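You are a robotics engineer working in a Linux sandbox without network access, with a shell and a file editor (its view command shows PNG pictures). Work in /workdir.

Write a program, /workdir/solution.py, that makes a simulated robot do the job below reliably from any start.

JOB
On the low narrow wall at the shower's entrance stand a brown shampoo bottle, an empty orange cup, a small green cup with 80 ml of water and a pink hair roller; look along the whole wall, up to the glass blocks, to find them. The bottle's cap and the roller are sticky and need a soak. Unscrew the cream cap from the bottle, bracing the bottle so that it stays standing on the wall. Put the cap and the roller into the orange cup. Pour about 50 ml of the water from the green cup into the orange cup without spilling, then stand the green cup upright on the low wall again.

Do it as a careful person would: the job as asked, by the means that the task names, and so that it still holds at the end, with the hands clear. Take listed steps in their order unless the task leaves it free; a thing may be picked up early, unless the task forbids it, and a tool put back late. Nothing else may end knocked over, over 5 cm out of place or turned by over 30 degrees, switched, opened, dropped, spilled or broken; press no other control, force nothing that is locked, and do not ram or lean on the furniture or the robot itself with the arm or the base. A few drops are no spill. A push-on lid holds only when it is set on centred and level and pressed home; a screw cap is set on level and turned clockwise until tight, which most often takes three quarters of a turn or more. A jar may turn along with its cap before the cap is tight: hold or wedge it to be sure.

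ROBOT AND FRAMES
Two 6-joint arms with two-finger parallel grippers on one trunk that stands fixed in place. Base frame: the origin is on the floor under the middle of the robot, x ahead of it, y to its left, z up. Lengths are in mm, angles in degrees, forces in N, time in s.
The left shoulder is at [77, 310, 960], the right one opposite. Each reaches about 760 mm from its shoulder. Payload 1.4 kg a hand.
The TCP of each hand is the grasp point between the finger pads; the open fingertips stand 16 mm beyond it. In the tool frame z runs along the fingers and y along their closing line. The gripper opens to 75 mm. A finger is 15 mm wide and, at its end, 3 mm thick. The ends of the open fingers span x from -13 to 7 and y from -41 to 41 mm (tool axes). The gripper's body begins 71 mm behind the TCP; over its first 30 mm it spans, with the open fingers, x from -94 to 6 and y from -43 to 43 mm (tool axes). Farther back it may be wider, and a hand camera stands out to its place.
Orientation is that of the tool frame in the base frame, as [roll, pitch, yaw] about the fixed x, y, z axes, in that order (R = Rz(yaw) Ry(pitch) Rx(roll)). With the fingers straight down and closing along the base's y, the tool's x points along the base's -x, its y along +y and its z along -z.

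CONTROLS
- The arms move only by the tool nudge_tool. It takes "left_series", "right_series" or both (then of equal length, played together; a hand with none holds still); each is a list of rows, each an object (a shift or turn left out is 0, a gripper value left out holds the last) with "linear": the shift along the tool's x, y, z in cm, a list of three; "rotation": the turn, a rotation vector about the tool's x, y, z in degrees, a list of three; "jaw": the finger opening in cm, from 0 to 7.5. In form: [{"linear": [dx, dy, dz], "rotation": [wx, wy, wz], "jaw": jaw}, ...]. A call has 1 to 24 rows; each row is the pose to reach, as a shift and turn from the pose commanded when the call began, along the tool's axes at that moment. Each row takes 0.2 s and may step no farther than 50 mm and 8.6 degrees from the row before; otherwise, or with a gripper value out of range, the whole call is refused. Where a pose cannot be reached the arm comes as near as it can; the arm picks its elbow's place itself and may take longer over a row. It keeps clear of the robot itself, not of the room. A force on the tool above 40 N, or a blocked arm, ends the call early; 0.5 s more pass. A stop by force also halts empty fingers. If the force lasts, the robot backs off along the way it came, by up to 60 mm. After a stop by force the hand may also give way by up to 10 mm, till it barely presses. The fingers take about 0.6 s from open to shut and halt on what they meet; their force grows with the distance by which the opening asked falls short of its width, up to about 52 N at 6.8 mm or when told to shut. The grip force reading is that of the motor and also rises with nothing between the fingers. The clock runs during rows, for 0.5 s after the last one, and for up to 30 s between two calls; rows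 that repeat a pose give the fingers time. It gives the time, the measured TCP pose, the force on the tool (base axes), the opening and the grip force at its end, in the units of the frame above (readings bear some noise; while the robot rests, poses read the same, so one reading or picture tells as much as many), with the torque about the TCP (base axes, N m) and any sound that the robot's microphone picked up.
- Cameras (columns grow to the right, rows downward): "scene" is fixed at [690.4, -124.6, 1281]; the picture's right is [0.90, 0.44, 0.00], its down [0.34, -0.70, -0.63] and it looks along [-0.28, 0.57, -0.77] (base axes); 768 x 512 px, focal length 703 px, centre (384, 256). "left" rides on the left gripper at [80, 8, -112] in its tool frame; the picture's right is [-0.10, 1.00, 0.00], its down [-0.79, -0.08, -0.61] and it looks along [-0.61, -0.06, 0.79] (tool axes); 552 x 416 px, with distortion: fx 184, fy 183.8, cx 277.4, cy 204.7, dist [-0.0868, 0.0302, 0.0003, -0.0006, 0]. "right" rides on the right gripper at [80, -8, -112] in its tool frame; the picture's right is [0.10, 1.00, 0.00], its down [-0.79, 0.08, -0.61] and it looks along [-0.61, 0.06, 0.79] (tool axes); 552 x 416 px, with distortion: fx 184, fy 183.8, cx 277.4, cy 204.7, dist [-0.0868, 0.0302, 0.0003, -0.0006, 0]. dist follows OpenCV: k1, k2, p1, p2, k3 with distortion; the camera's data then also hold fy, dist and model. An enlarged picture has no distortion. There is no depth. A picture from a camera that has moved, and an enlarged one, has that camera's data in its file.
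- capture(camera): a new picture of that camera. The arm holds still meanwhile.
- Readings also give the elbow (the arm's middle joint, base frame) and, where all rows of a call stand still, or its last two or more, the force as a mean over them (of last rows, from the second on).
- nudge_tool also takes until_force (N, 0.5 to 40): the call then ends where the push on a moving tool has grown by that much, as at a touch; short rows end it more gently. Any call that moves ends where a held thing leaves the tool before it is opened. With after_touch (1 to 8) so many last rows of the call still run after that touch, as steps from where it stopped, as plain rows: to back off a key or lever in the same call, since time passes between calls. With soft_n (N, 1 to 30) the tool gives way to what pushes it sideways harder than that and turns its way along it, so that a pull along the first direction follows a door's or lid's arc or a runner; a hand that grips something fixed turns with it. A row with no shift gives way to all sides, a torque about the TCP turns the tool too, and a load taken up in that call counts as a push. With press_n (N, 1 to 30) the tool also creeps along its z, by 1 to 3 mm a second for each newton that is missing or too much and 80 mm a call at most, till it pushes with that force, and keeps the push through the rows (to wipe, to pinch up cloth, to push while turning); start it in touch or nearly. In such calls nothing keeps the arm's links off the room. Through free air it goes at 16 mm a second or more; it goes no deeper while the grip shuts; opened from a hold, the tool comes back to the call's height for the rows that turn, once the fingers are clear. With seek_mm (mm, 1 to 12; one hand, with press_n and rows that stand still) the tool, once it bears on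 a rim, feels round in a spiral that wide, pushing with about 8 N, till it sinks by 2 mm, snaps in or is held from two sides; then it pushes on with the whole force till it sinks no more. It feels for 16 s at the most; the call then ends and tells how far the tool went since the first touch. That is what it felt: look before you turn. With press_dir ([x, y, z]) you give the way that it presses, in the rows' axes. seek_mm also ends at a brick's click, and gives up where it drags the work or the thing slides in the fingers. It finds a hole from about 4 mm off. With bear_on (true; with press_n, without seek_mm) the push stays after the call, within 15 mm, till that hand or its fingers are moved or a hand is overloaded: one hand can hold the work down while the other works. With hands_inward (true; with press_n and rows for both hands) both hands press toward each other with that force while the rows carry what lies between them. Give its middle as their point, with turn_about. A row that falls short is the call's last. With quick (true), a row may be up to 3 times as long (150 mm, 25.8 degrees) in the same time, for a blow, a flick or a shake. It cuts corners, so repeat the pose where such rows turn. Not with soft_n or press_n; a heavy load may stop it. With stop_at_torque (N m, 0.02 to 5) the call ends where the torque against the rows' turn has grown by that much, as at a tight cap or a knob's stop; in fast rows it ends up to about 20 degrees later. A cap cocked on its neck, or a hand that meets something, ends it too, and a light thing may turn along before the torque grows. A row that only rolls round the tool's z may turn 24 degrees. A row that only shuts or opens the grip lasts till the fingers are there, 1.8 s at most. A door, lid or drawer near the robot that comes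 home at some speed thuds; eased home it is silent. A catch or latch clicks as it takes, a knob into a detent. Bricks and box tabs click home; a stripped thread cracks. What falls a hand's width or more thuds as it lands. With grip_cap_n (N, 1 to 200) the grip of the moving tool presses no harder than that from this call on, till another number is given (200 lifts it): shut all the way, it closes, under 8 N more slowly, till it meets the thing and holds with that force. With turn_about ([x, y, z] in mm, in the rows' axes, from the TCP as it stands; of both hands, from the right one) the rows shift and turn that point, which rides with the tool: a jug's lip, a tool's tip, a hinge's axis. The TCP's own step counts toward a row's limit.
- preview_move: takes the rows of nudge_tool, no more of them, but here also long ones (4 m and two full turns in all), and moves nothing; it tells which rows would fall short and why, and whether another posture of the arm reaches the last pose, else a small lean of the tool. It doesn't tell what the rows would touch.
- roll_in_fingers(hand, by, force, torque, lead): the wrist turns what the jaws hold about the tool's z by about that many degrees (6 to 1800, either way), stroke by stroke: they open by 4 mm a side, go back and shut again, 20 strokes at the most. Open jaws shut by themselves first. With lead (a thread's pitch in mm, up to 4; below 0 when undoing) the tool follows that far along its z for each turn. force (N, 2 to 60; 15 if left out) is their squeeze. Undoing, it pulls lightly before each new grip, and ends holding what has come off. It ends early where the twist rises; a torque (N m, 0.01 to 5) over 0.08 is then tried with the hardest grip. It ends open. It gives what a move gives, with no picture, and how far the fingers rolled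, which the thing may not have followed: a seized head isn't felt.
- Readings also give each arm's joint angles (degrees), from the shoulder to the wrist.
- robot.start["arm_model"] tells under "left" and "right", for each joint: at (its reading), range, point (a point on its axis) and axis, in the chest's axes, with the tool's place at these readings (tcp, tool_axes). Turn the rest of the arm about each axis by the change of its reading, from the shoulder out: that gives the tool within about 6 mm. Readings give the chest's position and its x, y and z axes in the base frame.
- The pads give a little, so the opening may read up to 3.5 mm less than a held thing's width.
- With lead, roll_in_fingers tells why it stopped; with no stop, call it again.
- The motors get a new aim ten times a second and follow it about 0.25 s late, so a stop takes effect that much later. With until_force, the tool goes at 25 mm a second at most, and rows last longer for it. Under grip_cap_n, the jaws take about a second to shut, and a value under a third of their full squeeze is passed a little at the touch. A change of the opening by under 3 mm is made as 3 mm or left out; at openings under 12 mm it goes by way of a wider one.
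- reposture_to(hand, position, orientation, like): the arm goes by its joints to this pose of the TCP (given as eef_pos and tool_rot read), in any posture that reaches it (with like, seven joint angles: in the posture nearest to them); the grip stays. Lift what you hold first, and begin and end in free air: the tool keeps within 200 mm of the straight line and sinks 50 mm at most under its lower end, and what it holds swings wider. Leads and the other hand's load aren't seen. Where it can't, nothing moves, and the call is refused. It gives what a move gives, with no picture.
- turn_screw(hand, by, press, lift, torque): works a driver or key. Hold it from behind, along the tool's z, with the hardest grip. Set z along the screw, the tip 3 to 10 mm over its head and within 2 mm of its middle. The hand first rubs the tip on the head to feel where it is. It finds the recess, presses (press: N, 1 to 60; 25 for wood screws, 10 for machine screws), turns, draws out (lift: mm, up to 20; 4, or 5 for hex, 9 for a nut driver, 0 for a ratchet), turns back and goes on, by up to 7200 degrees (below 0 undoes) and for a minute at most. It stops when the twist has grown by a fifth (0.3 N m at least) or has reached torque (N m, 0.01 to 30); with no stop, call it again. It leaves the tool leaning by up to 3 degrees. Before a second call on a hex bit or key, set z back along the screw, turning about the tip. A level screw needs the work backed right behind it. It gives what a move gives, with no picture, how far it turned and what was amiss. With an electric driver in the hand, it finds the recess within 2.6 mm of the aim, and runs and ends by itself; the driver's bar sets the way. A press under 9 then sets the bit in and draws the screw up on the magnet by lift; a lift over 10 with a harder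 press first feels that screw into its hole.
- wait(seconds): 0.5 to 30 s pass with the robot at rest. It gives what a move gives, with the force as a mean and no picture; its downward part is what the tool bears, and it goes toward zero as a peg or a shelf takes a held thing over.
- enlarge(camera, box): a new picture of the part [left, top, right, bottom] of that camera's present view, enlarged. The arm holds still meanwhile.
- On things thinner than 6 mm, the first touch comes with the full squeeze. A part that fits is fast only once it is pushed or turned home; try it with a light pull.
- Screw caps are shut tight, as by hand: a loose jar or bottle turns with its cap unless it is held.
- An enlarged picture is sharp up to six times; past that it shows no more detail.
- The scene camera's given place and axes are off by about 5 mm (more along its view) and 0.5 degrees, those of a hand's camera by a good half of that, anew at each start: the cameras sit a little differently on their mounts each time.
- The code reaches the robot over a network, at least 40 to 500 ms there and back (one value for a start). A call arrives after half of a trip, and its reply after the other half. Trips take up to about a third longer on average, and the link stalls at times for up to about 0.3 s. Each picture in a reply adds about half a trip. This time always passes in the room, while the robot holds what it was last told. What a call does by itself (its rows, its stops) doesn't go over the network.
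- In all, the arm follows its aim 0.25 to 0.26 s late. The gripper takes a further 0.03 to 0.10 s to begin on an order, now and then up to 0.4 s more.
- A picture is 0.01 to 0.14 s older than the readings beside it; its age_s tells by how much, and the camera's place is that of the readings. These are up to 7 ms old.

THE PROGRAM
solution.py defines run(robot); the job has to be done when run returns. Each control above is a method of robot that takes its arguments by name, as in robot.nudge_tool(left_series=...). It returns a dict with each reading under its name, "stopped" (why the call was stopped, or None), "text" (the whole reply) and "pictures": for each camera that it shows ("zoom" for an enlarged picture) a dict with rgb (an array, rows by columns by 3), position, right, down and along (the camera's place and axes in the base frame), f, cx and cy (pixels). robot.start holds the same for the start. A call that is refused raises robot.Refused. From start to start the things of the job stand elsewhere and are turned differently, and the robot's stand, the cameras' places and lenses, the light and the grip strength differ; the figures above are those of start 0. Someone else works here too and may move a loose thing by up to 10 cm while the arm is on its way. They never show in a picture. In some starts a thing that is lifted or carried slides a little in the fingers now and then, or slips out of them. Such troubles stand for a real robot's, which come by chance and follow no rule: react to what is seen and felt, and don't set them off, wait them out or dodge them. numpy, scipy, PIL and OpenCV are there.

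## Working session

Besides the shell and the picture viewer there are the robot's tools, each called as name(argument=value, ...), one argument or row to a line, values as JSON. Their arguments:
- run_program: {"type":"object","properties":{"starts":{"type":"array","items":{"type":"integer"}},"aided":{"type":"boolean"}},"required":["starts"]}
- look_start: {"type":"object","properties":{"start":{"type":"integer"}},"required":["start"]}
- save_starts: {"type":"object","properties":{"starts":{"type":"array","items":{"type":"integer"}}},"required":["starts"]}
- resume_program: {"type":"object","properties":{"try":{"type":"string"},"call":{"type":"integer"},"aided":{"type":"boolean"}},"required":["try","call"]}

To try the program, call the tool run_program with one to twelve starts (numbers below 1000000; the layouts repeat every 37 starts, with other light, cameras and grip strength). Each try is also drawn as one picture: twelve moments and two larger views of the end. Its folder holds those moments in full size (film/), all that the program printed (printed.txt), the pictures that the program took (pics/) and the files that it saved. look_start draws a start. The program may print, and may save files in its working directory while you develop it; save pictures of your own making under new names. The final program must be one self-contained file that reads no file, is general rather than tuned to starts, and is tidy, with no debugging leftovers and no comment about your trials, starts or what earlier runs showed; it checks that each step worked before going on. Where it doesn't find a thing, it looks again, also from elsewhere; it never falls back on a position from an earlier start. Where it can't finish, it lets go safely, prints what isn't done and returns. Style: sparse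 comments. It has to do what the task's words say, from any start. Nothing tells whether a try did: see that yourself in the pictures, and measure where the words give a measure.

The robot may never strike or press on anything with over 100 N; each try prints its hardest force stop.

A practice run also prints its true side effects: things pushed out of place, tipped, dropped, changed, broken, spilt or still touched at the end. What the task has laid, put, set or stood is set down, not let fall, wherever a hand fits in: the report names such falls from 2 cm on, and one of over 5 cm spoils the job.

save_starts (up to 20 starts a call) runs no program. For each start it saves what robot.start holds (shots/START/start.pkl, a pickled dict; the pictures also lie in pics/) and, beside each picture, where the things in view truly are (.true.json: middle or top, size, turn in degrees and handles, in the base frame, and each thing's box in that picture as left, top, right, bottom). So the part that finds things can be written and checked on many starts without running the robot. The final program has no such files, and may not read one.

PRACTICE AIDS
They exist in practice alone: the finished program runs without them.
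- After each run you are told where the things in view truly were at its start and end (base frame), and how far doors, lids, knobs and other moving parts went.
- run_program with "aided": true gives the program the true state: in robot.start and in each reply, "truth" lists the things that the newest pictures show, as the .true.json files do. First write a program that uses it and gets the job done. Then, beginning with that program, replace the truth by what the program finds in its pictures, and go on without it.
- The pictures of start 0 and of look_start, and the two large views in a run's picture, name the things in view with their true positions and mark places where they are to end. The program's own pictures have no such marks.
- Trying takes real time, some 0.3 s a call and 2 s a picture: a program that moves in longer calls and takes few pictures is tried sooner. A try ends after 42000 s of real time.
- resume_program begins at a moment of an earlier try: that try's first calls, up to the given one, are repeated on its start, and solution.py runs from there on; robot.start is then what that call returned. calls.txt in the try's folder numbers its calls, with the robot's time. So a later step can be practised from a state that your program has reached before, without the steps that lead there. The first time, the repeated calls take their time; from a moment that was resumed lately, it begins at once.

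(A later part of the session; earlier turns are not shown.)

```bash
cd /workdir/dev; cat job.py
```

```text
PULL, THREAD = 4.0, 3.0
PORTION = 50.0


class Job:
    def __init__(self, robot):
        self.robot, self.room = robot, Room(robot)
        self.arms = self.left, self.right = [Arm(robot, self.room, side) for side in ("left", "right")]
        self.homes, self.full, self.upset, self.missed = {}, None, False, None

    def other(self, arm):
        return self.right if arm is self.left else self.left

    def highest_first(self):
        return sorted(self.arms, key=lambda arm: -arm.place()[0][2])

    def park(self, arm, beside=None):
        """Take an arm away from the wall, the scene camera's sight of it, and the other arm at the angles beside."""
        def gaps(q):
            with supposing(self.other(arm), q=self.other(arm).q if beside is None else beside):
                return arm.clearance(q, thin=4)

        if arm.parked and (beside is None or gaps(arm.q) > 30):
            return
        outward = 1 if arm is self.left else -1
        swing, reach, height, pitch, roll = grid(
            np.arange(-50, 41, 15), (170, 220, 270), (880, 950, 1020), (90, 60), (-60, 0, 60)).T
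        p = np.c_[arm.chain.base[:2] + reach[:, None] * aim(outward * swing, 0)[:, :2, 2], height]
        goals = arm.solve(p, aim(outward * swing, pitch, roll))
        good = (arm.ease(goals) > 5) & (self.room.local(p)[:, 0] < WALL_END - 60)
        goals, swing = goals[good], swing[good]
        X, radii = arm.cloud(goals, thin=6)
        wall = self.room.spot(*grid(np.arange(-250, 250, 30), [0], (0, 100, 190)).T)
        sight = cKDTree(np.linspace(wall, self.room.eye.p, 30).reshape(-1, 3)).query(X)[0] - radii
        work = box_distance(self.room.local(X), (-330, -110, 0), (WALL_END, 110, 420)) - radii
        gap = np.minimum(arm.clearance(goals, thin=4), gaps(goals))
        arm.travel(goals, 3 * np.minimum(gap, 55) + np.minimum(sight.min(1), 60) + np.minimum(work.min(1), 80)
                   + np.minimum(swing, 0) - np.abs(goals - arm.q).sum(1) / 20)
        arm.parked = True

    def park_both(self):
        for arm in self.highest_first():
            self.park(arm)

    def view_from_above(self, arm, u, unlike=()):
        """Bring the hand's camera over that part of the wall, in a posture unlike the given ones."""
        self.park(self.other(arm))
        target = self.room.spot(u, 0, 60)
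        along, across, height, heading, pitch, roll = grid(
            (-60, 0, 60), (0, 50), (250, 290), (-40, -20, 0, 20, 40), (50, 70, 90), (-50, 0, 50)).T
        R = aim(bearing(target - arm.chain.base) + heading, pitch, roll)
        p = self.room.spot(u + along, across, height)
        goals = arm.solve(p, R)
        sight = unit(target - p - R @ CAMERA)[:, None] @ R @ [-0.2, 0, 0.98]
        good = (arm.ease(goals) > 6) & (sight[:, 0] > 0.85)
        goals, sight = goals[good], sight[good, 0]
        marks = np.minimum(arm.clearance(goals, thin=4) - 2 * arm.vagueness(), 30) + 100 * sight
        for q in unlike:
            marks += np.minimum(np.abs(goals - q).sum(1), 150) / 8
        arm.travel(goals, marks)

    def peer_into(self, name, slant):
        """Close views into a cup from the hands' cameras, that many degrees off its axis."""
        heading, pitch, height = grid(HEADINGS, np.array([88, 100, 110]) - slant, (260, 300)).T
        eye = self.room.things[name].p + height[:, None] * (UP - np.tan(np.radians(slant)) * aim(heading, 0)[..., 2])
        R = aim(heading, pitch)
        for arm in sorted(self.arms, key=lambda arm: arm.parked):
            goals = arm.solve(eye - R @ CAMERA, R)
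            self.park(self.other(arm))
            goals = goals[arm.ease(goals) > 3]
            gaps = arm.clearance(goals, thin=2) if len(goals) else np.zeros(0)
            if (gaps > 12).any():
                arm.travel(goals[gaps > 12], (np.minimum(gaps, 30) - np.abs(goals - arm.q).sum(1) / 8)[gaps > 12])
                yield arm.closeup(surface(self.room.things[name]))

    def get_bearings(self, arm):
        """Let an arm find out how it sits, by looking at the things from a few postures."""
        places = sorted(map(self.room.along, self.room.things.values()),
                        key=lambda u: np.linalg.norm(self.room.spot(u) - arm.chain.base))
        postures = []
        for u in np.resize(np.minimum(places[:2], 60), 4):
            self.view_from_above(arm, u, postures)
            postures.append(arm.q)
            arm.calibrate()
            matches = arm.look()[1]
            if len(postures) > 1 and sum(map(sound, matches.values())) > 1:
                return
        raise Trouble(f"the {arm.side} hand's camera does not make out the things")

    def survey(self, names):
        """Look with the scene camera. Where someone has moved a thing, its home moves with it."""
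        before, seen, moved = dict(self.room.things), self.room.survey(names), []
        for name in sorted(seen & before.keys()):
            old, new = before[name], self.room.things[name]
            distance = np.linalg.norm(new.p - old.p)
            moved += [name] if distance > 8 else []
            if distance > 20 and name in self.homes:
                self.homes[name] = self.homes[name].moved(self.homes[name].p + new.p - old.p,
                                                          bearing(new.R[:, 0]) - bearing(old.R[:, 0]))
        return seen, moved

    def watch(self):
        seen, moved = self.survey(list(self.room.things))
        if moved:
            raise Trouble(f"moved: {', '.join(moved)}")
        return seen

    def find(self, names):
        """Make sure where things stand: by the scene camera, and failing that by the hands' cameras."""
        self.park_both()
        missing = set(names) - self.survey(names)[0]
        for u, arm in itertools.product((60, -60, 130, -170), self.arms):
            if missing and not arm.held and np.linalg.norm((self.room.spot(u) - arm.chain.base)[:2]) < 650:
                try:
                    self.view_from_above(arm, u)
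                except NoWay:
                    continue
                view, matches = arm.look()
                missing -= {name for name, match in matches.items() if sound(match)}
                found = {name: self.room.search(view, name) for name in missing}
                self.room.things.update((name, thing) for name, thing in found.items() if thing)
                missing = {name for name, thing in found.items() if not thing}
        if missing:
            raise Trouble(f"not found: {', '.join(missing)}")

    def stand_off(self, arm, p, R, height=205):
        """Angles for waiting over a pose, if may be with the whole hand above the tallest thing."""
        goals = arm.solve(p + np.arange(0, 200, 15)[:, None] * UP, np.tile(R, (14, 1, 1)))
        goals = goals[:max(1, np.argmin(np.r_[arm.ease(goals) > 1, False]))]
        lowest = self.room.local(arm.cloud(goals, thin=4)[0])[..., 2].min(1)
        return goals[np.argmax(np.minimum(lowest, height) + 3 * np.minimum(arm.clearance(goals, thin=2), 25))]

    def reach(self, arm, name, offset, R, opening, steepen=0.0):
        """Bring the open fingers round a thing, with their grasp point at that offset from its foot."""
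        planned = self.room.things[name].p
        goal = lambda back: backed(self.room.things[name].p + offset, R, back, steepen)
        arm.jaw(opening)
        arm.travel(self.stand_off(arm, *goal(55)))
        self.watch()
        arm.look()
        arm.travel(arm.solve(*goal(55)), pace=18)
        self.watch()
        for back in 55, 25, 0:
            arm.way_out = opening, 55 - back, steepen
            arm.line(*goal(back), within=1.5 if back else 1)
            match = arm.look()[1][name]
            missed = not sound(match) and match.total > 40 and name != self.missed and name not in self.watch()
            if missed or np.linalg.norm(self.room.things[name].p - planned) > 9:
                self.missed = name
                raise Trouble(f"the {name} does not show where it was")
        self.missed = None
        arm.line(*goal(0), within=1)

    def let_go(self, arm, opening):
        if arm.push:
            arm.bear_down(0)
        arm.held, arm.load = None, 0.0
        arm.jaw(opening)
        arm.droop = np.zeros(6)

    def withdraw(self, arm):
        """Open the fingers and draw them back the way they came."""
        opening, depth, steepen = arm.way_out
        self.let_go(arm, opening)
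        path = arm.straight(arm.place(), backed(*arm.place(), depth, steepen))
        path = path[:max(2, np.argmin(np.r_[arm.ease(path) > -2, False]))]
        if not arm.allowed(path):
            self.park(self.other(arm))
        arm.way_out = None
        arm.follow(path, 10)

    def pick(self, name, grasp):
        arm, grip, heading, pitch = grasp
        self.park(self.other(arm), arm.solve(self.room.things[name].p + grip.height * UP, aim(heading, pitch)))
        self.reach(arm, name, grip.height * UP, aim(heading, pitch), grip.opening)
        if abs(arm.jaw(0, grip.force) - grip.width + 1) > 5:
            raise Trouble(f"the fingers did not close on the {name} as they should")
        arm.held, arm.load, arm.width = self.room.things.pop(name).into(*arm.place()), grip.mass, arm.opening
        arm.held.p[1] = 0
        self.room.sighted.pop(name, None)
        arm.rise(HOVER, pace=3, within=1.5)
        arm.look()

    def put_down(self, arm):
        """Note the held thing as standing on the wall right under where it is."""
        thing = arm.held.out_of(*arm.place())
        self.room.things[thing.name] = Thing(thing.name, np.r_[thing.p[:2], WALL_HEIGHT],
                                             turn(bearing(thing.R[:, 0]) * UP), thing.parts)
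        arm.held = None
        return thing.name

    def set_down(self, arm, foot, R):
        """Stand the held thing on the wall from just above, and draw the hand back."""
        for _ in range(2):
            arm.look()
            arm.line(*arm.upright_at(foot + HOVER * UP, R), pace=8, within=1.5)
        arm.line(*arm.upright_at(foot + 2 * UP, R), pace=3, within=1.5)
        arm.line(*arm.upright_at(foot - 2 * UP, R), pace=3)
        name = self.put_down(arm)
        self.withdraw(arm)
        match = arm.look()[1][name]
        if name not in self.room.survey([name]) and not sound(match):
            raise Trouble(f"the {name} does not show where it was set down")

    def stand(self, arm, near, R):
        """Carry the held thing to a free part of the wall and set it down."""
        marks, feet, turns = plan_stand(arm, near, R, arm.way_out[0])
        k = arm.travel(arm.solve(feet + 20 * UP - turns @ arm.held.p, turns), marks, pace=12)
        self.watch()
        self.set_down(arm, feet[k], turns[k])

    def shift(self, shifts):
        for _, grasp, goal, yaw, lift, turn_at in shifts:
            arm = grasp.arm
            self.pick(goal.name, grasp)
            if lift > HOVER:
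                arm.rise(lift - HOVER)
            way = (goal.p - arm.held.out_of(*arm.place()).p) * [1, 1, 0]
            arm.sweep(*shift_poses(arm.place(), way, yaw, turn_at), pace=10)
            self.set_down(arm, goal.p, aim(grasp.heading + yaw, grasp.pitch))

    def put_back(self, name):
        if astray(self.room.things[name], self.homes[name]):
            self.shift(plan_return(self.room, self.homes, name))

    def brace(self, holder, stance):
        bottle = self.room.things["bottle"]
        p, R = brace_pose(bottle, *stance)
        self.park(self.other(holder), holder.solve(p, R))
        self.reach(holder, "bottle", p - bottle.p, R, 62, STEEPEN)
        if not 30 < holder.jaw(0, 30) < 47:
            raise Trouble("the fingers did not close on the bottle's flat sides")
        order = holder.chain.inverse(*holder.order)
        holder.bear_down(next((force for force in (PRESS, 3.5, 2.5) if holder.ease(order + holder.give(force)) > 2.5), 1.5))

    def comes_away(self, turner, holder):
        """Try the cap with a light pull, and if it yields, with as much again."""
        height = lambda: turner.place()[0][2] - holder.place()[0][2]
        low, pull = height(), turner.give(-PULL)
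        free_rise = turner.place(turner.q + pull)[0][2] - turner.place()[0][2]
        for pulls, share in (1, 0.25), (2, 0.8):
            turner.strain(pull)
            if height() - low < share * free_rise:
                turner.strain(-pulls * pull)
                return False
        return True

    def unscrew(self, turner, holder):
        """Turn the cap stroke by stroke till it comes away."""
        sweep, pitch, first = plan_stroke(turner, self.room.things["bottle"], 0.5)
        if sweep < 20:
            raise Trouble("there is no room to turn the cap")
        self.reach(turner, "bottle", CAP_GRIP * UP, aim(first, pitch), 44)
        for turned in range(sweep, 1100, sweep):
            if abs(turner.jaw(0, 40) - 30) > 4:
                raise Trouble("the fingers did not close on the cap")
            self.room.cap_tight, turner.width = False, turner.opening
            cap = Thing("cap", turner.place()[0] - (CAP_GRIP - CAP_FOOT) * UP).into(*turner.place())
            for part in np.array_split(np.arange(sweep // 5), sweep // 55 + 1):
                turner.sweep(*shift_poses(turner.place(), len(part) * THREAD / 72 * UP, 5 * len(part), (0, 1)), pace=20)
            if self.comes_away(turner, holder) and turner.grips():
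                turner.held, self.room.things["bottle"].parts = cap, SHAPES["bottle"][:1]
                return
            self.let_go(turner, 42)
            grasp = lambda: self.room.things["bottle"].p + (CAP_GRIP + THREAD * min(turned / 360, 1)) * UP
            turner.sweep(np.tile(grasp(), (13, 1)), aim(first + np.linspace(sweep, 0, 13), pitch), pace=25)
            turner.look()
            turner.line(grasp(), aim(first, pitch), within=1.2)
        raise Trouble("the cap does not come off")

    def open_bottle(self):
        for enough in 4, 0.3, 0.3:
            shifts, holder, stance = plan_opening(self.room, self.homes, enough)
            if not shifts:
                break
            self.shift(shifts)
        turner = self.other(holder)
        self.brace(holder, stance)
        self.unscrew(turner, holder)
        turner.travel(self.stand_off(turner, *turner.place(), 270), pace=15)
        turner.look()
        self.withdraw(holder)

    def put_in(self, arm, floor):
        """Lower what the hand holds into the orange cup, as deep as the fingers fit, and let it go."""
        self.park(self.other(arm))
        self.watch()
        cup = self.room.things["orange"]
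        plans = plan_dip(arm, floor, (0, -5, 5, -10, 10, -20, 20, -30, 30))
        goals = np.array([arm.solve(p + rise * UP, R) for _, p, R, rise in plans]).reshape(-1, 6)
        marks = np.array([plan[0] for plan in plans]) - np.abs(goals - arm.q).sum(1) / 100
        _, p, R, rise = plans[arm.travel(goals, marks)]
        self.watch()
        for k in 1, 0.5, 0:
            arm.look()
            arm.line(p + self.room.things["orange"].p - cup.p + k * rise * UP, R, pace=8, within=1)
        self.let_go(arm, arm.opening + 6)
        arm.way_out = None
        arm.rise(rise)

    def in_cup(self, name):
        return any(shows_inside(view, self.room.things["orange"], name) for view in self.peer_into("orange", 0))

    def soak(self, name, floor):
        """Get a thing into the orange cup, onto what lies there up to that height, and see that it is in."""
        arm = next((arm for arm in self.arms if arm.held), None)
        if not arm:
            if name not in self.room.things:
                if self.in_cup(name):
                    return
                self.find([name])
            shifts, grasp = plan_access(self.room, self.homes, name, functools.partial(plan_drop, self.room, name, floor))
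            self.shift(shifts)
            self.pick(name, grasp)
            arm = grasp.arm
        self.put_in(arm, floor)
        if not self.in_cup(name):
            raise Trouble(f"the {name} does not show in the orange cup")

    def soak_cap(self):
        if len(self.room.things["bottle"].parts) > 1:
            self.open_bottle()
        self.soak("cap", 2)

    def soak_roller(self):
        self.put_back("bottle")
        self.soak("roller", 33)

    def measure(self):
        """Millilitres in the green cup."""
        self.find(["green"])
        from_afar = self.room.scene(self.room.eye.frame(surface(self.room.things["green"])))
        for view in itertools.chain([from_afar], self.peer_into("green", 28)):
            known = self.room.things["green"]
            cup, match = refit(view, known, standing(known, 10), self.room.things.values(), (8, 5, 3, 2, 1, 1))
            level = sound(match) and waterline(view, cup)
            if level:
                return water(level)
        raise Trouble("the water in the green cup does not show")

    def tip(self, volume, keep):
        """Pour from the green cup, which holds that volume, all but what it is to keep, and stand it down again."""
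        first, last = tilt_to_keep(volume) - 11, tilt_to_keep(keep)
        shifts, (grasp, heading, way) = plan_access(self.room, self.homes, "green",
                                                    functools.partial(plan_pour, self.room, last))
        self.shift(shifts)
        arm, place = grasp.arm, self.room.things["green"].p
        self.pick("green", grasp)

        def poses(tilts):
            R = arm.upright_at(place, aim(heading, grasp.pitch))[1]
            return pour_poses(arm.held, self.room.things["orange"], R, aim(heading + way, 0)[:, 2], np.array(tilts))

        arm.travel(arm.solve(*poses([0]))[0], pace=12)
        self.watch()
        arm.look()
        arm.sweep(*poses(np.linspace(0, first, 12)), pace=10)
        self.watch()
        for _ in range(4):
            arm.look()
            p, R = (part[0] for part in poses([first]))
            settled = sound(arm.held_match) and np.linalg.norm(p - arm.place()[0]) < 4
            arm.line(p, R, within=1)
            if settled:
                break
        else:
            raise Trouble("it does not show how the green cup lies in the fingers")
        path = arm.solve(*poses(pour_tilts(first, last)))
        if not arm.allowed(path):
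            raise Trouble("the hand can't tip the green cup far enough")
        arm.send(path)
        arm.sweep(*poses(np.linspace(first, 0, 12)), pace=10)
        arm.look()
        self.stand(arm, place, aim(grasp.heading, grasp.pitch))

    def pour(self):
        for _ in range(3):
            volume = self.measure()
            self.full = self.full or volume
            if self.full - volume > PORTION - 6:
                return
            self.tip(volume, self.full - PORTION)
        raise Trouble("too little water has gone into the orange cup")

    def start(self):
        if self.room.R is None and not self.room.locate_wall():
            for arm in self.arms:
                arm.rise(60)
            raise Trouble("the wall is not in sight")
        self.room.survey(STANDING)
        for arm in self.right, self.left:
            arm.calibrate()
            arm.look()
            self.park(arm)
        self.room.things, self.room.sighted = {}, {}
        self.find(STANDING)
        for arm in self.right, self.left:
            self.get_bearings(arm)
        self.homes = {name: self.room.things[name] for name in ("bottle", "orange")}

    def tidy(self):
        self.empty_hands()
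        for name in self.homes:
            self.put_back(name)
        self.find([*self.homes, "green"])
        if any(astray(self.room.things[name], home) for name, home in self.homes.items()):
            raise Trouble("the bottle or the orange cup is out of its place")

    def empty_hands(self, keep=None):
        for arm in self.highest_first():
            if arm.held and not arm.grips():
                if arm.held.out_of(*arm.place()).p[2] < WALL_HEIGHT + 25:
                    self.put_down(arm)
                else:
                    self.let_go(arm, 60)
                    arm.way_out = None
            if arm.way_out and not arm.held:
                self.withdraw(arm)
        for arm in self.arms:
            if arm.held and arm.held.name != keep:
                p, R = arm.place()
                level = arm.upright_at(p, R)[1]
                arm.line(p + 30 * UP * (np.linalg.norm(turn_of(level @ R.T)) > 10), level, pace=20)
                arm.look()
                self.stand(arm, np.r_[arm.held.out_of(*arm.place()).p[:2], WALL_HEIGHT], level)

    def recover(self):
        """Get the hands off the things, empty but for the cap, and see where everything stands now."""
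        reply = self.robot.wait(seconds=1)
        for arm in self.arms:
            arm.read(reply)
        if self.homes:
            self.survey(list(self.room.things))
            self.empty_hands(keep="cap")
            if not any(arm.held for arm in self.arms):
                with contextlib.suppress(Trouble):
                    self.find(sorted({*self.room.things, *self.homes, "green"}))
        self.upset = False

    def attempt(self, step):
        """Do a step; after a mishap put things right and try again. Returns whether it worked."""
        for _ in range(6):
            try:
                if self.upset:
                    self.recover()
                step()
                return True
            except Exception as trouble:
                self.upset = True
                print(f"{type(trouble).__name__}: {trouble}")
        return False

    def leave(self):
        """Take the hands away, whatever has become of the job."""
        if self.room.R is not None:
            self.empty_hands()
            self.park_both()


def run(robot):
    job = Job(robot)
    steps = {"find the things": job.start, "unscrew the cap and put it into the orange cup": job.soak_cap,
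             "put the roller into the orange cup": job.soak_roller, "pour the water and stand the green cup down": job.pour}
    undone = list(itertools.dropwhile(lambda name: job.attempt(steps[name]), steps))
    if job.homes and not job.attempt(job.tidy):
        undone.append("put the bottle and the orange cup back")
    job.upset = False
    if not job.attempt(job.leave):
        undone.append("take the hands away")
    print("Not done: " + "; ".join(undone) if undone else "Done.")
```

```bash
cd /workdir/dev; cat plan.py
```

```text
HEADINGS = np.arange(0.0, 360, 10)
CAP_FOOT = 164.6
CAP_GRIP = 182.0
HOVER = 6.0
STEEPEN = 0.4
GAP = 11.0
PRESS = 4.5
OVERSHOOT = 6.0

# Least marks to ask of a plan, and what settling for them counts in shifts.
MARGINS = (7, 0), (3.5, 2), (0.5, 6)

# Ways to hold the bottle, the firmest first: pitch, height, and how far the grasp point stays short of its axis.
STANCES = ((10, 95, 14), (10, 110, 20), (15, 95, 20), (20, 80, 20), (15, 110, 22), (20, 95, 24), (15, 122, 27),
           (20, 110, 27), (20, 120, 28), (22, 126, 30), (25, 130, 31), (28, 134, 32))

# Height of the grasp point, open and shut width of the fingers, their force, the mass, and the pitches that suit.
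Grip = collections.namedtuple("Grip", "height opening width force mass pitches")
PITCHES = (90, 80, 100, 70, 110, 60, 120, 50, 130, 40, 30)
GRIPS = {"orange": Grip(80, 75, 66, 12, 0.05, PITCHES), "green": Grip(46, 75, 58, 20, 0.1, PITCHES),
         "bottle": Grip(180, 52, 31, 45, 0.28, PITCHES[:-1]),
         "roller": Grip(62, 58, 37, 15, 0.02, (90, 82, 98, 74, 106)), "cap": Grip(21, 50, 31, 20, 0.0, PITCHES[:5])}
BY_FLAT_SIDES, BY_NARROW_SIDES = Grip(132, 60, 41, 25, 0.28, PITCHES), Grip(136, 75, 68, 25, 0.28, PITCHES)

Grasp = collections.namedtuple("Grasp", "arm grip heading pitch")
Shift = collections.namedtuple("Shift", "mark grasp goal yaw lift turn_at")


def grips(thing, cap_tight):
    """Ways to take a thing: the grip, its headings, and what counts against it."""
    ways = [(GRIPS[thing.name], HEADINGS, 0)]
    if thing.name == "bottle":
        lengthwise = bearing(thing.R[:, 0]) + np.array([0, 180])
        ways = ways[:cap_tight] + [(BY_FLAT_SIDES, lengthwise, 2), (BY_NARROW_SIDES, lengthwise + 90, 8)]
    return ways


def among(room, *things):
    return supposing(room, things={**room.things, **{thing.name: thing for thing in things}})


def without(room, name):
    return supposing(room, things={key: thing for key, thing in room.things.items() if key != name})


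def alone(arm):
    return supposing(arm.room, arms=[arm])


def holding(thing, arm, grip, heading, pitch):
    return supposing(arm, held=thing.into(thing.p + grip.height * UP, aim(heading, pitch)), opening=grip.width)


def backed(p, R, back, steepen=0.0):
    """A pose on the way in, that far back along the fingers, which there point down by more (degrees per mm)."""
    R = R @ turn([0, steepen * back, 0])
    return p - back * R[..., 2], R


def rate(arm, stages, opening, **spare):
    """Marks for sets of tool poses (p, R), all of which the hand has to take; below 0 they won't do."""
    angles = [arm.solve(np.broadcast_to(p, R.shape[:-1]), R) for p, R in stages]
    marks = np.min([arm.ease(q) for q in angles], 0) - 3
    ease, gap = marks.copy(), np.full(marks.shape, 18.0)
    for q in angles:
        good = marks > 0
        if good.any():
            gap[good] = np.minimum(gap[good], arm.clearance(q[good], opening, **spare) - 3)
            marks[good] = np.minimum(gap[good], 2 * ease[good])
    return np.where(marks > 0, marks + 0.1 * np.minimum(ease, 20), -1)


def rate_grasps(thing, arm, grip, headings, pitch):
    p, R = thing.p + grip.height * UP, aim(headings, pitch)
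    with among(arm.room, thing), supposing(arm, held=None), alone(arm):
        return rate(arm, [backed(p, R, back) for back in (0, 25, 55)] + [(p + 25 * UP, R)], grip.opening,
                    **{thing.name: 14}, wall=8 * (thing.name == "cap"))


def shift_poses(start, shift, yaw, turn_at):
    """Tool poses that shift a thing and turn it about the upright on the given part of the way."""
    t = np.linspace(0, 1, int(max(np.linalg.norm(shift) / 12, abs(yaw) / 5)) + 3)
    turned = ramp(t, *turn_at) * yaw
    return start[0] + t[:, None] * shift, Rotation.from_rotvec(turned[:, None] * UP, degrees=True).as_matrix() @ start[1]


def in_between(room, thing, goal):
    ends = sorted([room.along(thing), room.along(goal)])
    return [other for other in room.things.values() if other.name != thing.name and ends[0] < room.along(other) < ends[1]]


def plan_shift(room, goal, yaws, least):
    """The best way to take a thing to its goal, as low over the wall as may be, turning it by one of the yaws."""
    thing, choices = room.things[goal.name], []
    lift = max([HOVER] + [SIZES[other.name][3] + 15 for other in in_between(room, thing, goal)])
    for arm, (grip, headings, drawback) in itertools.product(room.arms, grips(thing, room.cap_tight)):
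        headings, pitches = grid(headings, grip.pitches).T
        first = rate_grasps(thing, arm, grip, headings, pitches)
        headings, pitches, first = (values[first > least] for values in (headings, pitches, first))
        for yaw in yaws if len(first) else ():
            marks = np.minimum(first, rate_grasps(thing.moved(goal.p, yaw), arm, grip, headings + yaw, pitches))
            choices += [Shift(mark - abs(pitch - 90) / 20 - abs(yaw) / 40 - drawback, Grasp(arm, grip, heading, pitch),
                              goal, yaw, lift, None) for mark, heading, pitch in zip(marks, headings, pitches) if mark > least]
    drops = np.arange(0, lift - HOVER, 15)[:, None] * UP
    for choice in sorted(choices, key=lambda choice: -choice.mark)[:25]:
        arm, grip, heading, pitch = choice.grasp
        start = thing.p + (grip.height + lift) * UP, aim(heading, pitch)
        for turn_at in (0, 1), (0.5, 1), (0, 0.5), (0.3, 0.7):
            p, R = shift_poses(start, goal.p - thing.p, choice.yaw, turn_at)
            path = arm.solve(np.vstack([p, p[0] - drops, p[-1] - drops]), np.vstack([R, R[[0, -1]].repeat(len(drops), 0)]))
            with without(room, thing.name), holding(thing, *choice.grasp), alone(arm):
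                gaps = arm.clearance(path, wall=10)
            if arm.ease(path).min() > 2 and gaps.min() > min(3, gaps[0] - 0.5):
                return choice._replace(turn_at=turn_at)
    return None


def make_room(room, site, gaps, before=None, between=GAP):
    """New places that leave gaps on both sides of the site, with so many things toward the wall's free end."""
    others = sorted((thing for thing in room.things.values() if thing.name != site.name), key=room.along)
    if before is None:
        before = sum(room.along(thing) < room.along(room.things[site.name]) for thing in others)
    goals = []
    for side, row, gap in zip((-1, 1), (others[:before][::-1], others[before:]), gaps):
        edge = np.max(side * room.local(surface(site))[:, 0]) + gap
        for thing in row:
            extent = side * (room.local(surface(thing))[:, 0] - room.along(thing))
            u = edge + extent.max()
            if side * room.along(thing) > u - 4:
                break
            if u > (225 if side < 0 else 205):
                return None
            goals.insert(0, thing.moved(room.spot(side * u, -8)))
            edge = u + extent.max() + between
    return goals


def astray(thing, home):
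    return np.linalg.norm(thing.p - home.p) > 41 or abs(wrap(bearing(thing.R[:, 0]) - bearing(home.R[:, 0]))) > 23


def effort(room, homes, goals):
    """What it takes to bring things to the goals, and home again. Lifting one over another counts most."""
    total = 0
    for k, goal in enumerate(goals):
        thing = room.things[goal.name]
        with among(room, *goals[:k]):
            total += 1 + np.linalg.norm(goal.p - thing.p) / 200 + 7 * bool(in_between(room, thing, goal))
        total += astray(goal, homes.get(goal.name, goal))
    return total


def cheapest_first(choices):
    """The (least mark, goals, ...) of choices (effort, goals, ...); small margins count as more effort."""
    distinct = {(np.array([goal.p for goal in choice[1]]).tobytes(), *choice[2:]): choice for choice in choices}
    ranked = [(choice[0] + extra, least, *choice[1:]) for choice in distinct.values() for least, extra in MARGINS]
    return [choice[1:] for choice in sorted(ranked, key=lambda choice: choice[0])]


def plan_shifts(room, goals, yaws, least):
    """Shifts to all the goals, one after the other; yaws are those of the last. None if one can't be done."""
    shifts = []
    for goal in goals:
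        free = {"green": (0, -40, 40, -80, 80), "roller": (0, -40, 40)}.get(goal.name, (0,))
        with among(room, *goals[:len(shifts)]):
            shifts.append(plan_shift(room, goal, (yaws if goal is goals[-1] else None) or free, least))
        if shifts[-1] is None:
            return None
    return shifts


def plan_stroke(turner, bottle, least):
    """Sweep, pitch and first heading of a wide counter-clockwise turn that the hand can give the cap."""
    p, choices = bottle.p + CAP_GRIP * UP, []
    for pitch in 90, 100, 110, 80:
        marks = rate(turner, [backed(p, aim(HEADINGS, pitch), back) for back in (0, 30)], 42, bottle=14)
        runs = np.minimum.accumulate([np.roll(marks, -n) for n in range(13)])
        runs[:3] = 0
        worth = np.where(runs > least, np.arange(13)[:, None] + np.minimum(runs, 8), 0) - abs(pitch - 90) / 8
        steps, first = np.unravel_index(worth.argmax(), worth.shape)
        choices.append((worth.max(), 10 * steps, pitch, HEADINGS[first]))
    return max(choices)[1:]


def brace_pose(bottle, heading, pitch, height, short):
    p = bottle.p + np.multiply.outer(height, UP) - aim(heading, 0)[..., 2] * np.asarray(short)[..., None]
    return p, aim(heading, pitch)


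def plan_brace(holder, turner, bottle, headings, least):
    """A stance for holding the bottle by its flat sides while the other hand turns the cap, or None."""
    choices = np.array([(heading, *stance) for stance in STANCES for heading in headings])
    p, R = brace_pose(bottle, *choices.T)
    with without(holder.room, "bottle"), alone(holder):
        marks = rate(holder, [backed(p, R, back, STEEPEN) for back in (0, 25, 55)], 62)
    q = holder.solve(p, R)
    marks[holder.ease(q + holder.give(PRESS, q)) < 1.5] = -1
    order = np.argsort(np.arange(len(marks)) // len(headings) / 2 - np.minimum(marks, 10))
    for k in order[marks[order] > least][:4]:
        placed = bottle.moved(bottle.p, wrap(choices[k, 0] - bearing(bottle.R[:, 0]), 180))
        with supposing(holder, q=holder.solve(p[k], R[k]), opening=40), among(holder.room, placed):
            if plan_stroke(turner, placed, 3 + least / 2)[0] >= 35 + 5 * least:
                return tuple(choices[k])
    return None


def plan_opening(room, homes, enough):
    """The shifts, as few and short as may be, that let both hands at the bottle; then the holder and its stance."""
    bottle, choices = room.things["bottle"], []
    for holder, turner in room.arms, room.arms[::-1]:
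        heading = bearing(bottle.p - holder.chain.base)
        heading += wrap(bearing(bottle.R[:, 0]) - heading, 180)
        for offsets in [0], [-3, 3], [-6, 6]:
            stance = plan_brace(holder, turner, bottle, heading + np.array(offsets), enough)
            if stance:
                return [], holder, stance
        for u in range(-200, 200, 12):
            offset = (room.spot(u, 10) - holder.chain.base)[:2]
            site = bottle.moved(room.spot(u, 10), wrap(bearing(offset) - bearing(bottle.R[:, 0]), 180))
            for gap, before, between in itertools.product((GAP, 35, 60, 95), range(4), (GAP, 25, 60)):
                goals = make_room(room, site, (gap, GAP), before, between) if 400 < np.linalg.norm(offset) < 690 else None
                if goals is not None:
                    choices.append((effort(room, homes, goals + [site]), goals + [site], u, holder, turner))

    @functools.cache
    def suits(u, holder, turner, least):
        with supposing(room, things={}):
            return stance_at(bottle.moved(room.spot(u, 10)), holder, turner, least)

    def stance_at(site, holder, turner, least):
        return plan_brace(holder, turner, site, bearing(site.p - holder.chain.base) + np.arange(-25, 26, 5), max(least, 2))

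    for least, goals, u, holder, turner in cheapest_first(choices):
        with among(room, *goals):
            stance = suits(u, holder, turner, least) and stance_at(goals[-1], holder, turner, least)
        shifts = stance and plan_shifts(room, goals, [wrap(stance[0] - bearing(bottle.R[:, 0]), 180)], least)
        if shifts:
            return shifts, holder, stance
    raise Trouble("there is no place where both hands get at the bottle")


def plan_return(room, homes, name):
    """Shifts that bring a thing back, as near to its old place and bearing as the hand gets with ease."""
    thing, (u, v, _), choices = room.things[name], room.local(homes[name].p), []
    yaw = wrap(bearing(homes[name].R[:, 0]) - bearing(thing.R[:, 0]))
    before = sum(room.along(other) < u for other in room.things.values() if other is not thing)
    for short, off in itertools.product((0, -15, 15, -26, 26, 35), (0, -10, 10, -19, 19) if name == "bottle" else [0]):
        site = thing.moved(room.spot(u - short, np.clip(v, -6, 6)), yaw + off)
        for goals in make_room(room, site, (GAP, GAP)), make_room(room, site, (GAP, GAP), before):
            if goals is not None and not astray(site, homes[name]):
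                goals.append(site)
                choices.append((effort(room, homes, goals) + abs(short) / 30 + abs(off) / 15, goals, yaw + off))
    for least, goals, yaw in cheapest_first(choices):
        shifts = plan_shifts(room, goals, [yaw], least)
        if shifts:
            return shifts
    return []


def plan_access(room, homes, name, plan):
    """Shifts that take a thing's neighbours far enough off for the plan to be made, and that plan."""
    options = (make_room(room, room.things[name], gaps) for gaps in itertools.product((0, 30, 50, 75), (0, 45, 65, 90)))
    for least, goals in cheapest_first([(effort(room, homes, goals), goals) for goals in options if goals is not None]):
        with among(room, *goals):
            found = plan(least)
        shifts = plan_shifts(room, goals, None, least) if found else None
        if shifts is not None:
            return shifts, found
    raise Trouble(f"no hand gets from the {name} to the orange cup")


def plan_dip(arm, floor, leans):
    """Marks and tool poses that bring the held thing as near to that floor in the orange cup as the fingers fit."""
    cup, opening, heights = arm.room.things["orange"], arm.opening + 6, np.arange(150, 50, -2.0)
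    held, plans = surface(arm.held), []
    points = np.vstack([hand_points(round(opening)), held])
    for lean in leans:
        pitch = np.degrees(np.arctan2(-arm.held.R[2, 2], -arm.held.R[0, 2])) + lean
        R, choices = aim(0, pitch), []
        lowest = heights + (held @ R[2]).min()
        for aside in 0, -3, -6:
            gaps = cup.distance(cup.p + heights[:, None, None] * UP + [aside, 0, 0] + points @ R.T).min(1)
            k = max(np.argmin(np.r_[(gaps > 2.5) & (lowest > floor), False]) - 1, 0)
            choices.append((lowest[k] - aside / 4, aside, heights[k], max(112 - lowest[k], 40)))
        fall, aside, height, rise = min(choices)
        p, R = cup.p + height * UP + aside * aim(HEADINGS, 0)[..., 2], aim(HEADINGS, pitch)
        with without(arm.room, cup.name), alone(arm):
            marks = rate(arm, [(p + k * rise * UP, R) for k in (0, 0.5, 1)], opening)
        worth = np.minimum(marks, 10) - (fall - floor) / 4 - abs(lean) / 1.5
        plans += [(worth[k], p[k], R[k], rise) for k in np.flatnonzero(marks > 0)]
    return plans


def water(level, tilt=0.0):
    """Millilitres in the green cup under a level that, with the cup tilted, meets its lowest side at that height."""
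    z = np.arange(3.5, 60, 0.25)
    radius = 21.6 + 0.085 * z
    reach = 21.6 + 0.085 * level - (level - z) / np.tan(np.radians(tilt + 1e-6))
    angle = 2 * np.arccos(np.clip(reach / radius, -1, 1))
    return np.sum(radius ** 2 * (angle - np.sin(angle))) / 8000


def tilt_to_keep(volume):
    return next((tilt for tilt in np.arange(0, 76, 0.25) if water(60, tilt) <= volume), 76.0)


def pour_tilts(first, last):
    """Row by row, a brisk tip past the last tilt and back; a slow stream would run down the cup's outside."""
    peak = last + OVERSHOOT
    down = np.r_[np.arange(first + 6, peak - 15, 7), peak + np.arange(-12, 1, 2)]
    down = np.minimum(down, first + 7 * np.arange(1, len(down) + 1))
    return np.r_[down, np.arange(down[-1] - 6, first, -7), first]


def pour_poses(held, cup, R, toward, tilts):
    """Tool poses that tip the held cup from upright (R) with its lip just over the other cup's rim."""
    lip = held.p + 60 * held.R[:, 2] + 29.9 * toward @ R
    inset = np.interp(tilts, (0, 27, 45, 70), (-8, 17, 24, 28))
    slope = np.radians(tilts + 5)
    rise = np.maximum((inset * np.cos(slope) + 5) / np.sin(slope), np.interp(tilts, (0, 60), (20, 4)))
    turns = Rotation.from_rotvec(tilts[:, None] * np.cross(UP, toward), degrees=True).as_matrix() @ R
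    return cup.p + (95 + np.minimum(rise, 68))[:, None] * UP + (inset - 34)[:, None] * toward - turns @ lip, turns


def nearest_grasp(marks, heading, least):
    marks = np.where(marks > least, np.minimum(marks, 12) - np.abs(wrap(HEADINGS - heading)) / 40, -99)
    return marks.max(), HEADINGS[marks.argmax()]


def plan_pour(room, tilt, least):
    """The grasp on the green cup, the heading for pouring, and 0 to tip the cup ahead or 180 to tip it back."""
    green, grip, cup, choices = room.things["green"], GRIPS["green"], room.things["orange"], []
    tilts = np.linspace(0, tilt + OVERSHOOT + 2, 7)
    for arm, pitch in itertools.product(room.arms, grip.pitches):
        first = rate_grasps(green, arm, grip, HEADINGS, pitch)
        for way in (0, 180) if first.max() > least else ():
            with without(room, "green"), holding(green, arm, grip, 0, pitch), alone(arm):
                poses = [pour_poses(arm.held, cup, aim(heading, pitch), aim(heading + way, 0)[:, 2], tilts)
                         for heading in HEADINGS]
                marks = rate(arm, zip(*(np.swapaxes(part, 0, 1) for part in zip(*poses))), None, orange=10)
            for k in np.flatnonzero(marks > least):
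                mark, heading = nearest_grasp(first, HEADINGS[k], least)
                choices.append((mark + min(marks[k], 12), Grasp(arm, grip, heading, pitch), HEADINGS[k], way))
    return max(choices, key=lambda choice: choice[0])[1:] if choices else None


def plan_drop(room, name, floor, least):
    """A grasp on a thing with which it can be lowered into the orange cup, or None."""
    thing, grip, choices = room.things[name], GRIPS[name], []
    for arm, pitch in itertools.product(room.arms, grip.pitches):
        first = rate_grasps(thing, arm, grip, HEADINGS, pitch)
        if first.max() > least:
            with without(room, name), holding(thing, arm, grip, 0, pitch):
                dips = plan_dip(arm, floor, [0])
            for dip, _, R, _ in dips:
                mark, heading = nearest_grasp(first, bearing(R[:, 1]) - 90, least)
                choices.append((mark + dip, Grasp(arm, grip, heading, pitch)))
    return max(choices, key=lambda choice: choice[0])[1] if choices else None


def plan_stand(arm, near, R, opening):
    """Marks, feet and tool axes for standing the held thing on a free part of the wall, if may be near that place."""
    u, yaws = grid(np.arange(-220, 201, 10), np.arange(-180, 180, 15)).T
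    feet = arm.room.spot(u, -3)
    R = Rotation.from_rotvec(yaws[:, None] * UP, degrees=True).as_matrix() @ arm.upright_at(near, R)[1]
    p = feet - R @ arm.held.p
    with alone(arm):
        marks = rate(arm, [(p + height * UP, R) for height in (HOVER, 25)], None, wall=10)
        with supposing(arm, held=None):
            marks = np.minimum(marks, rate(arm, [backed(p, R, back) for back in (0, 25, 55)], opening))
    worth = np.minimum(marks, 10) - np.linalg.norm(feet - near, axis=1) / 15 - np.abs(yaws) / 40
    return worth[marks > 0], feet[marks > 0], R[marks > 0]
```

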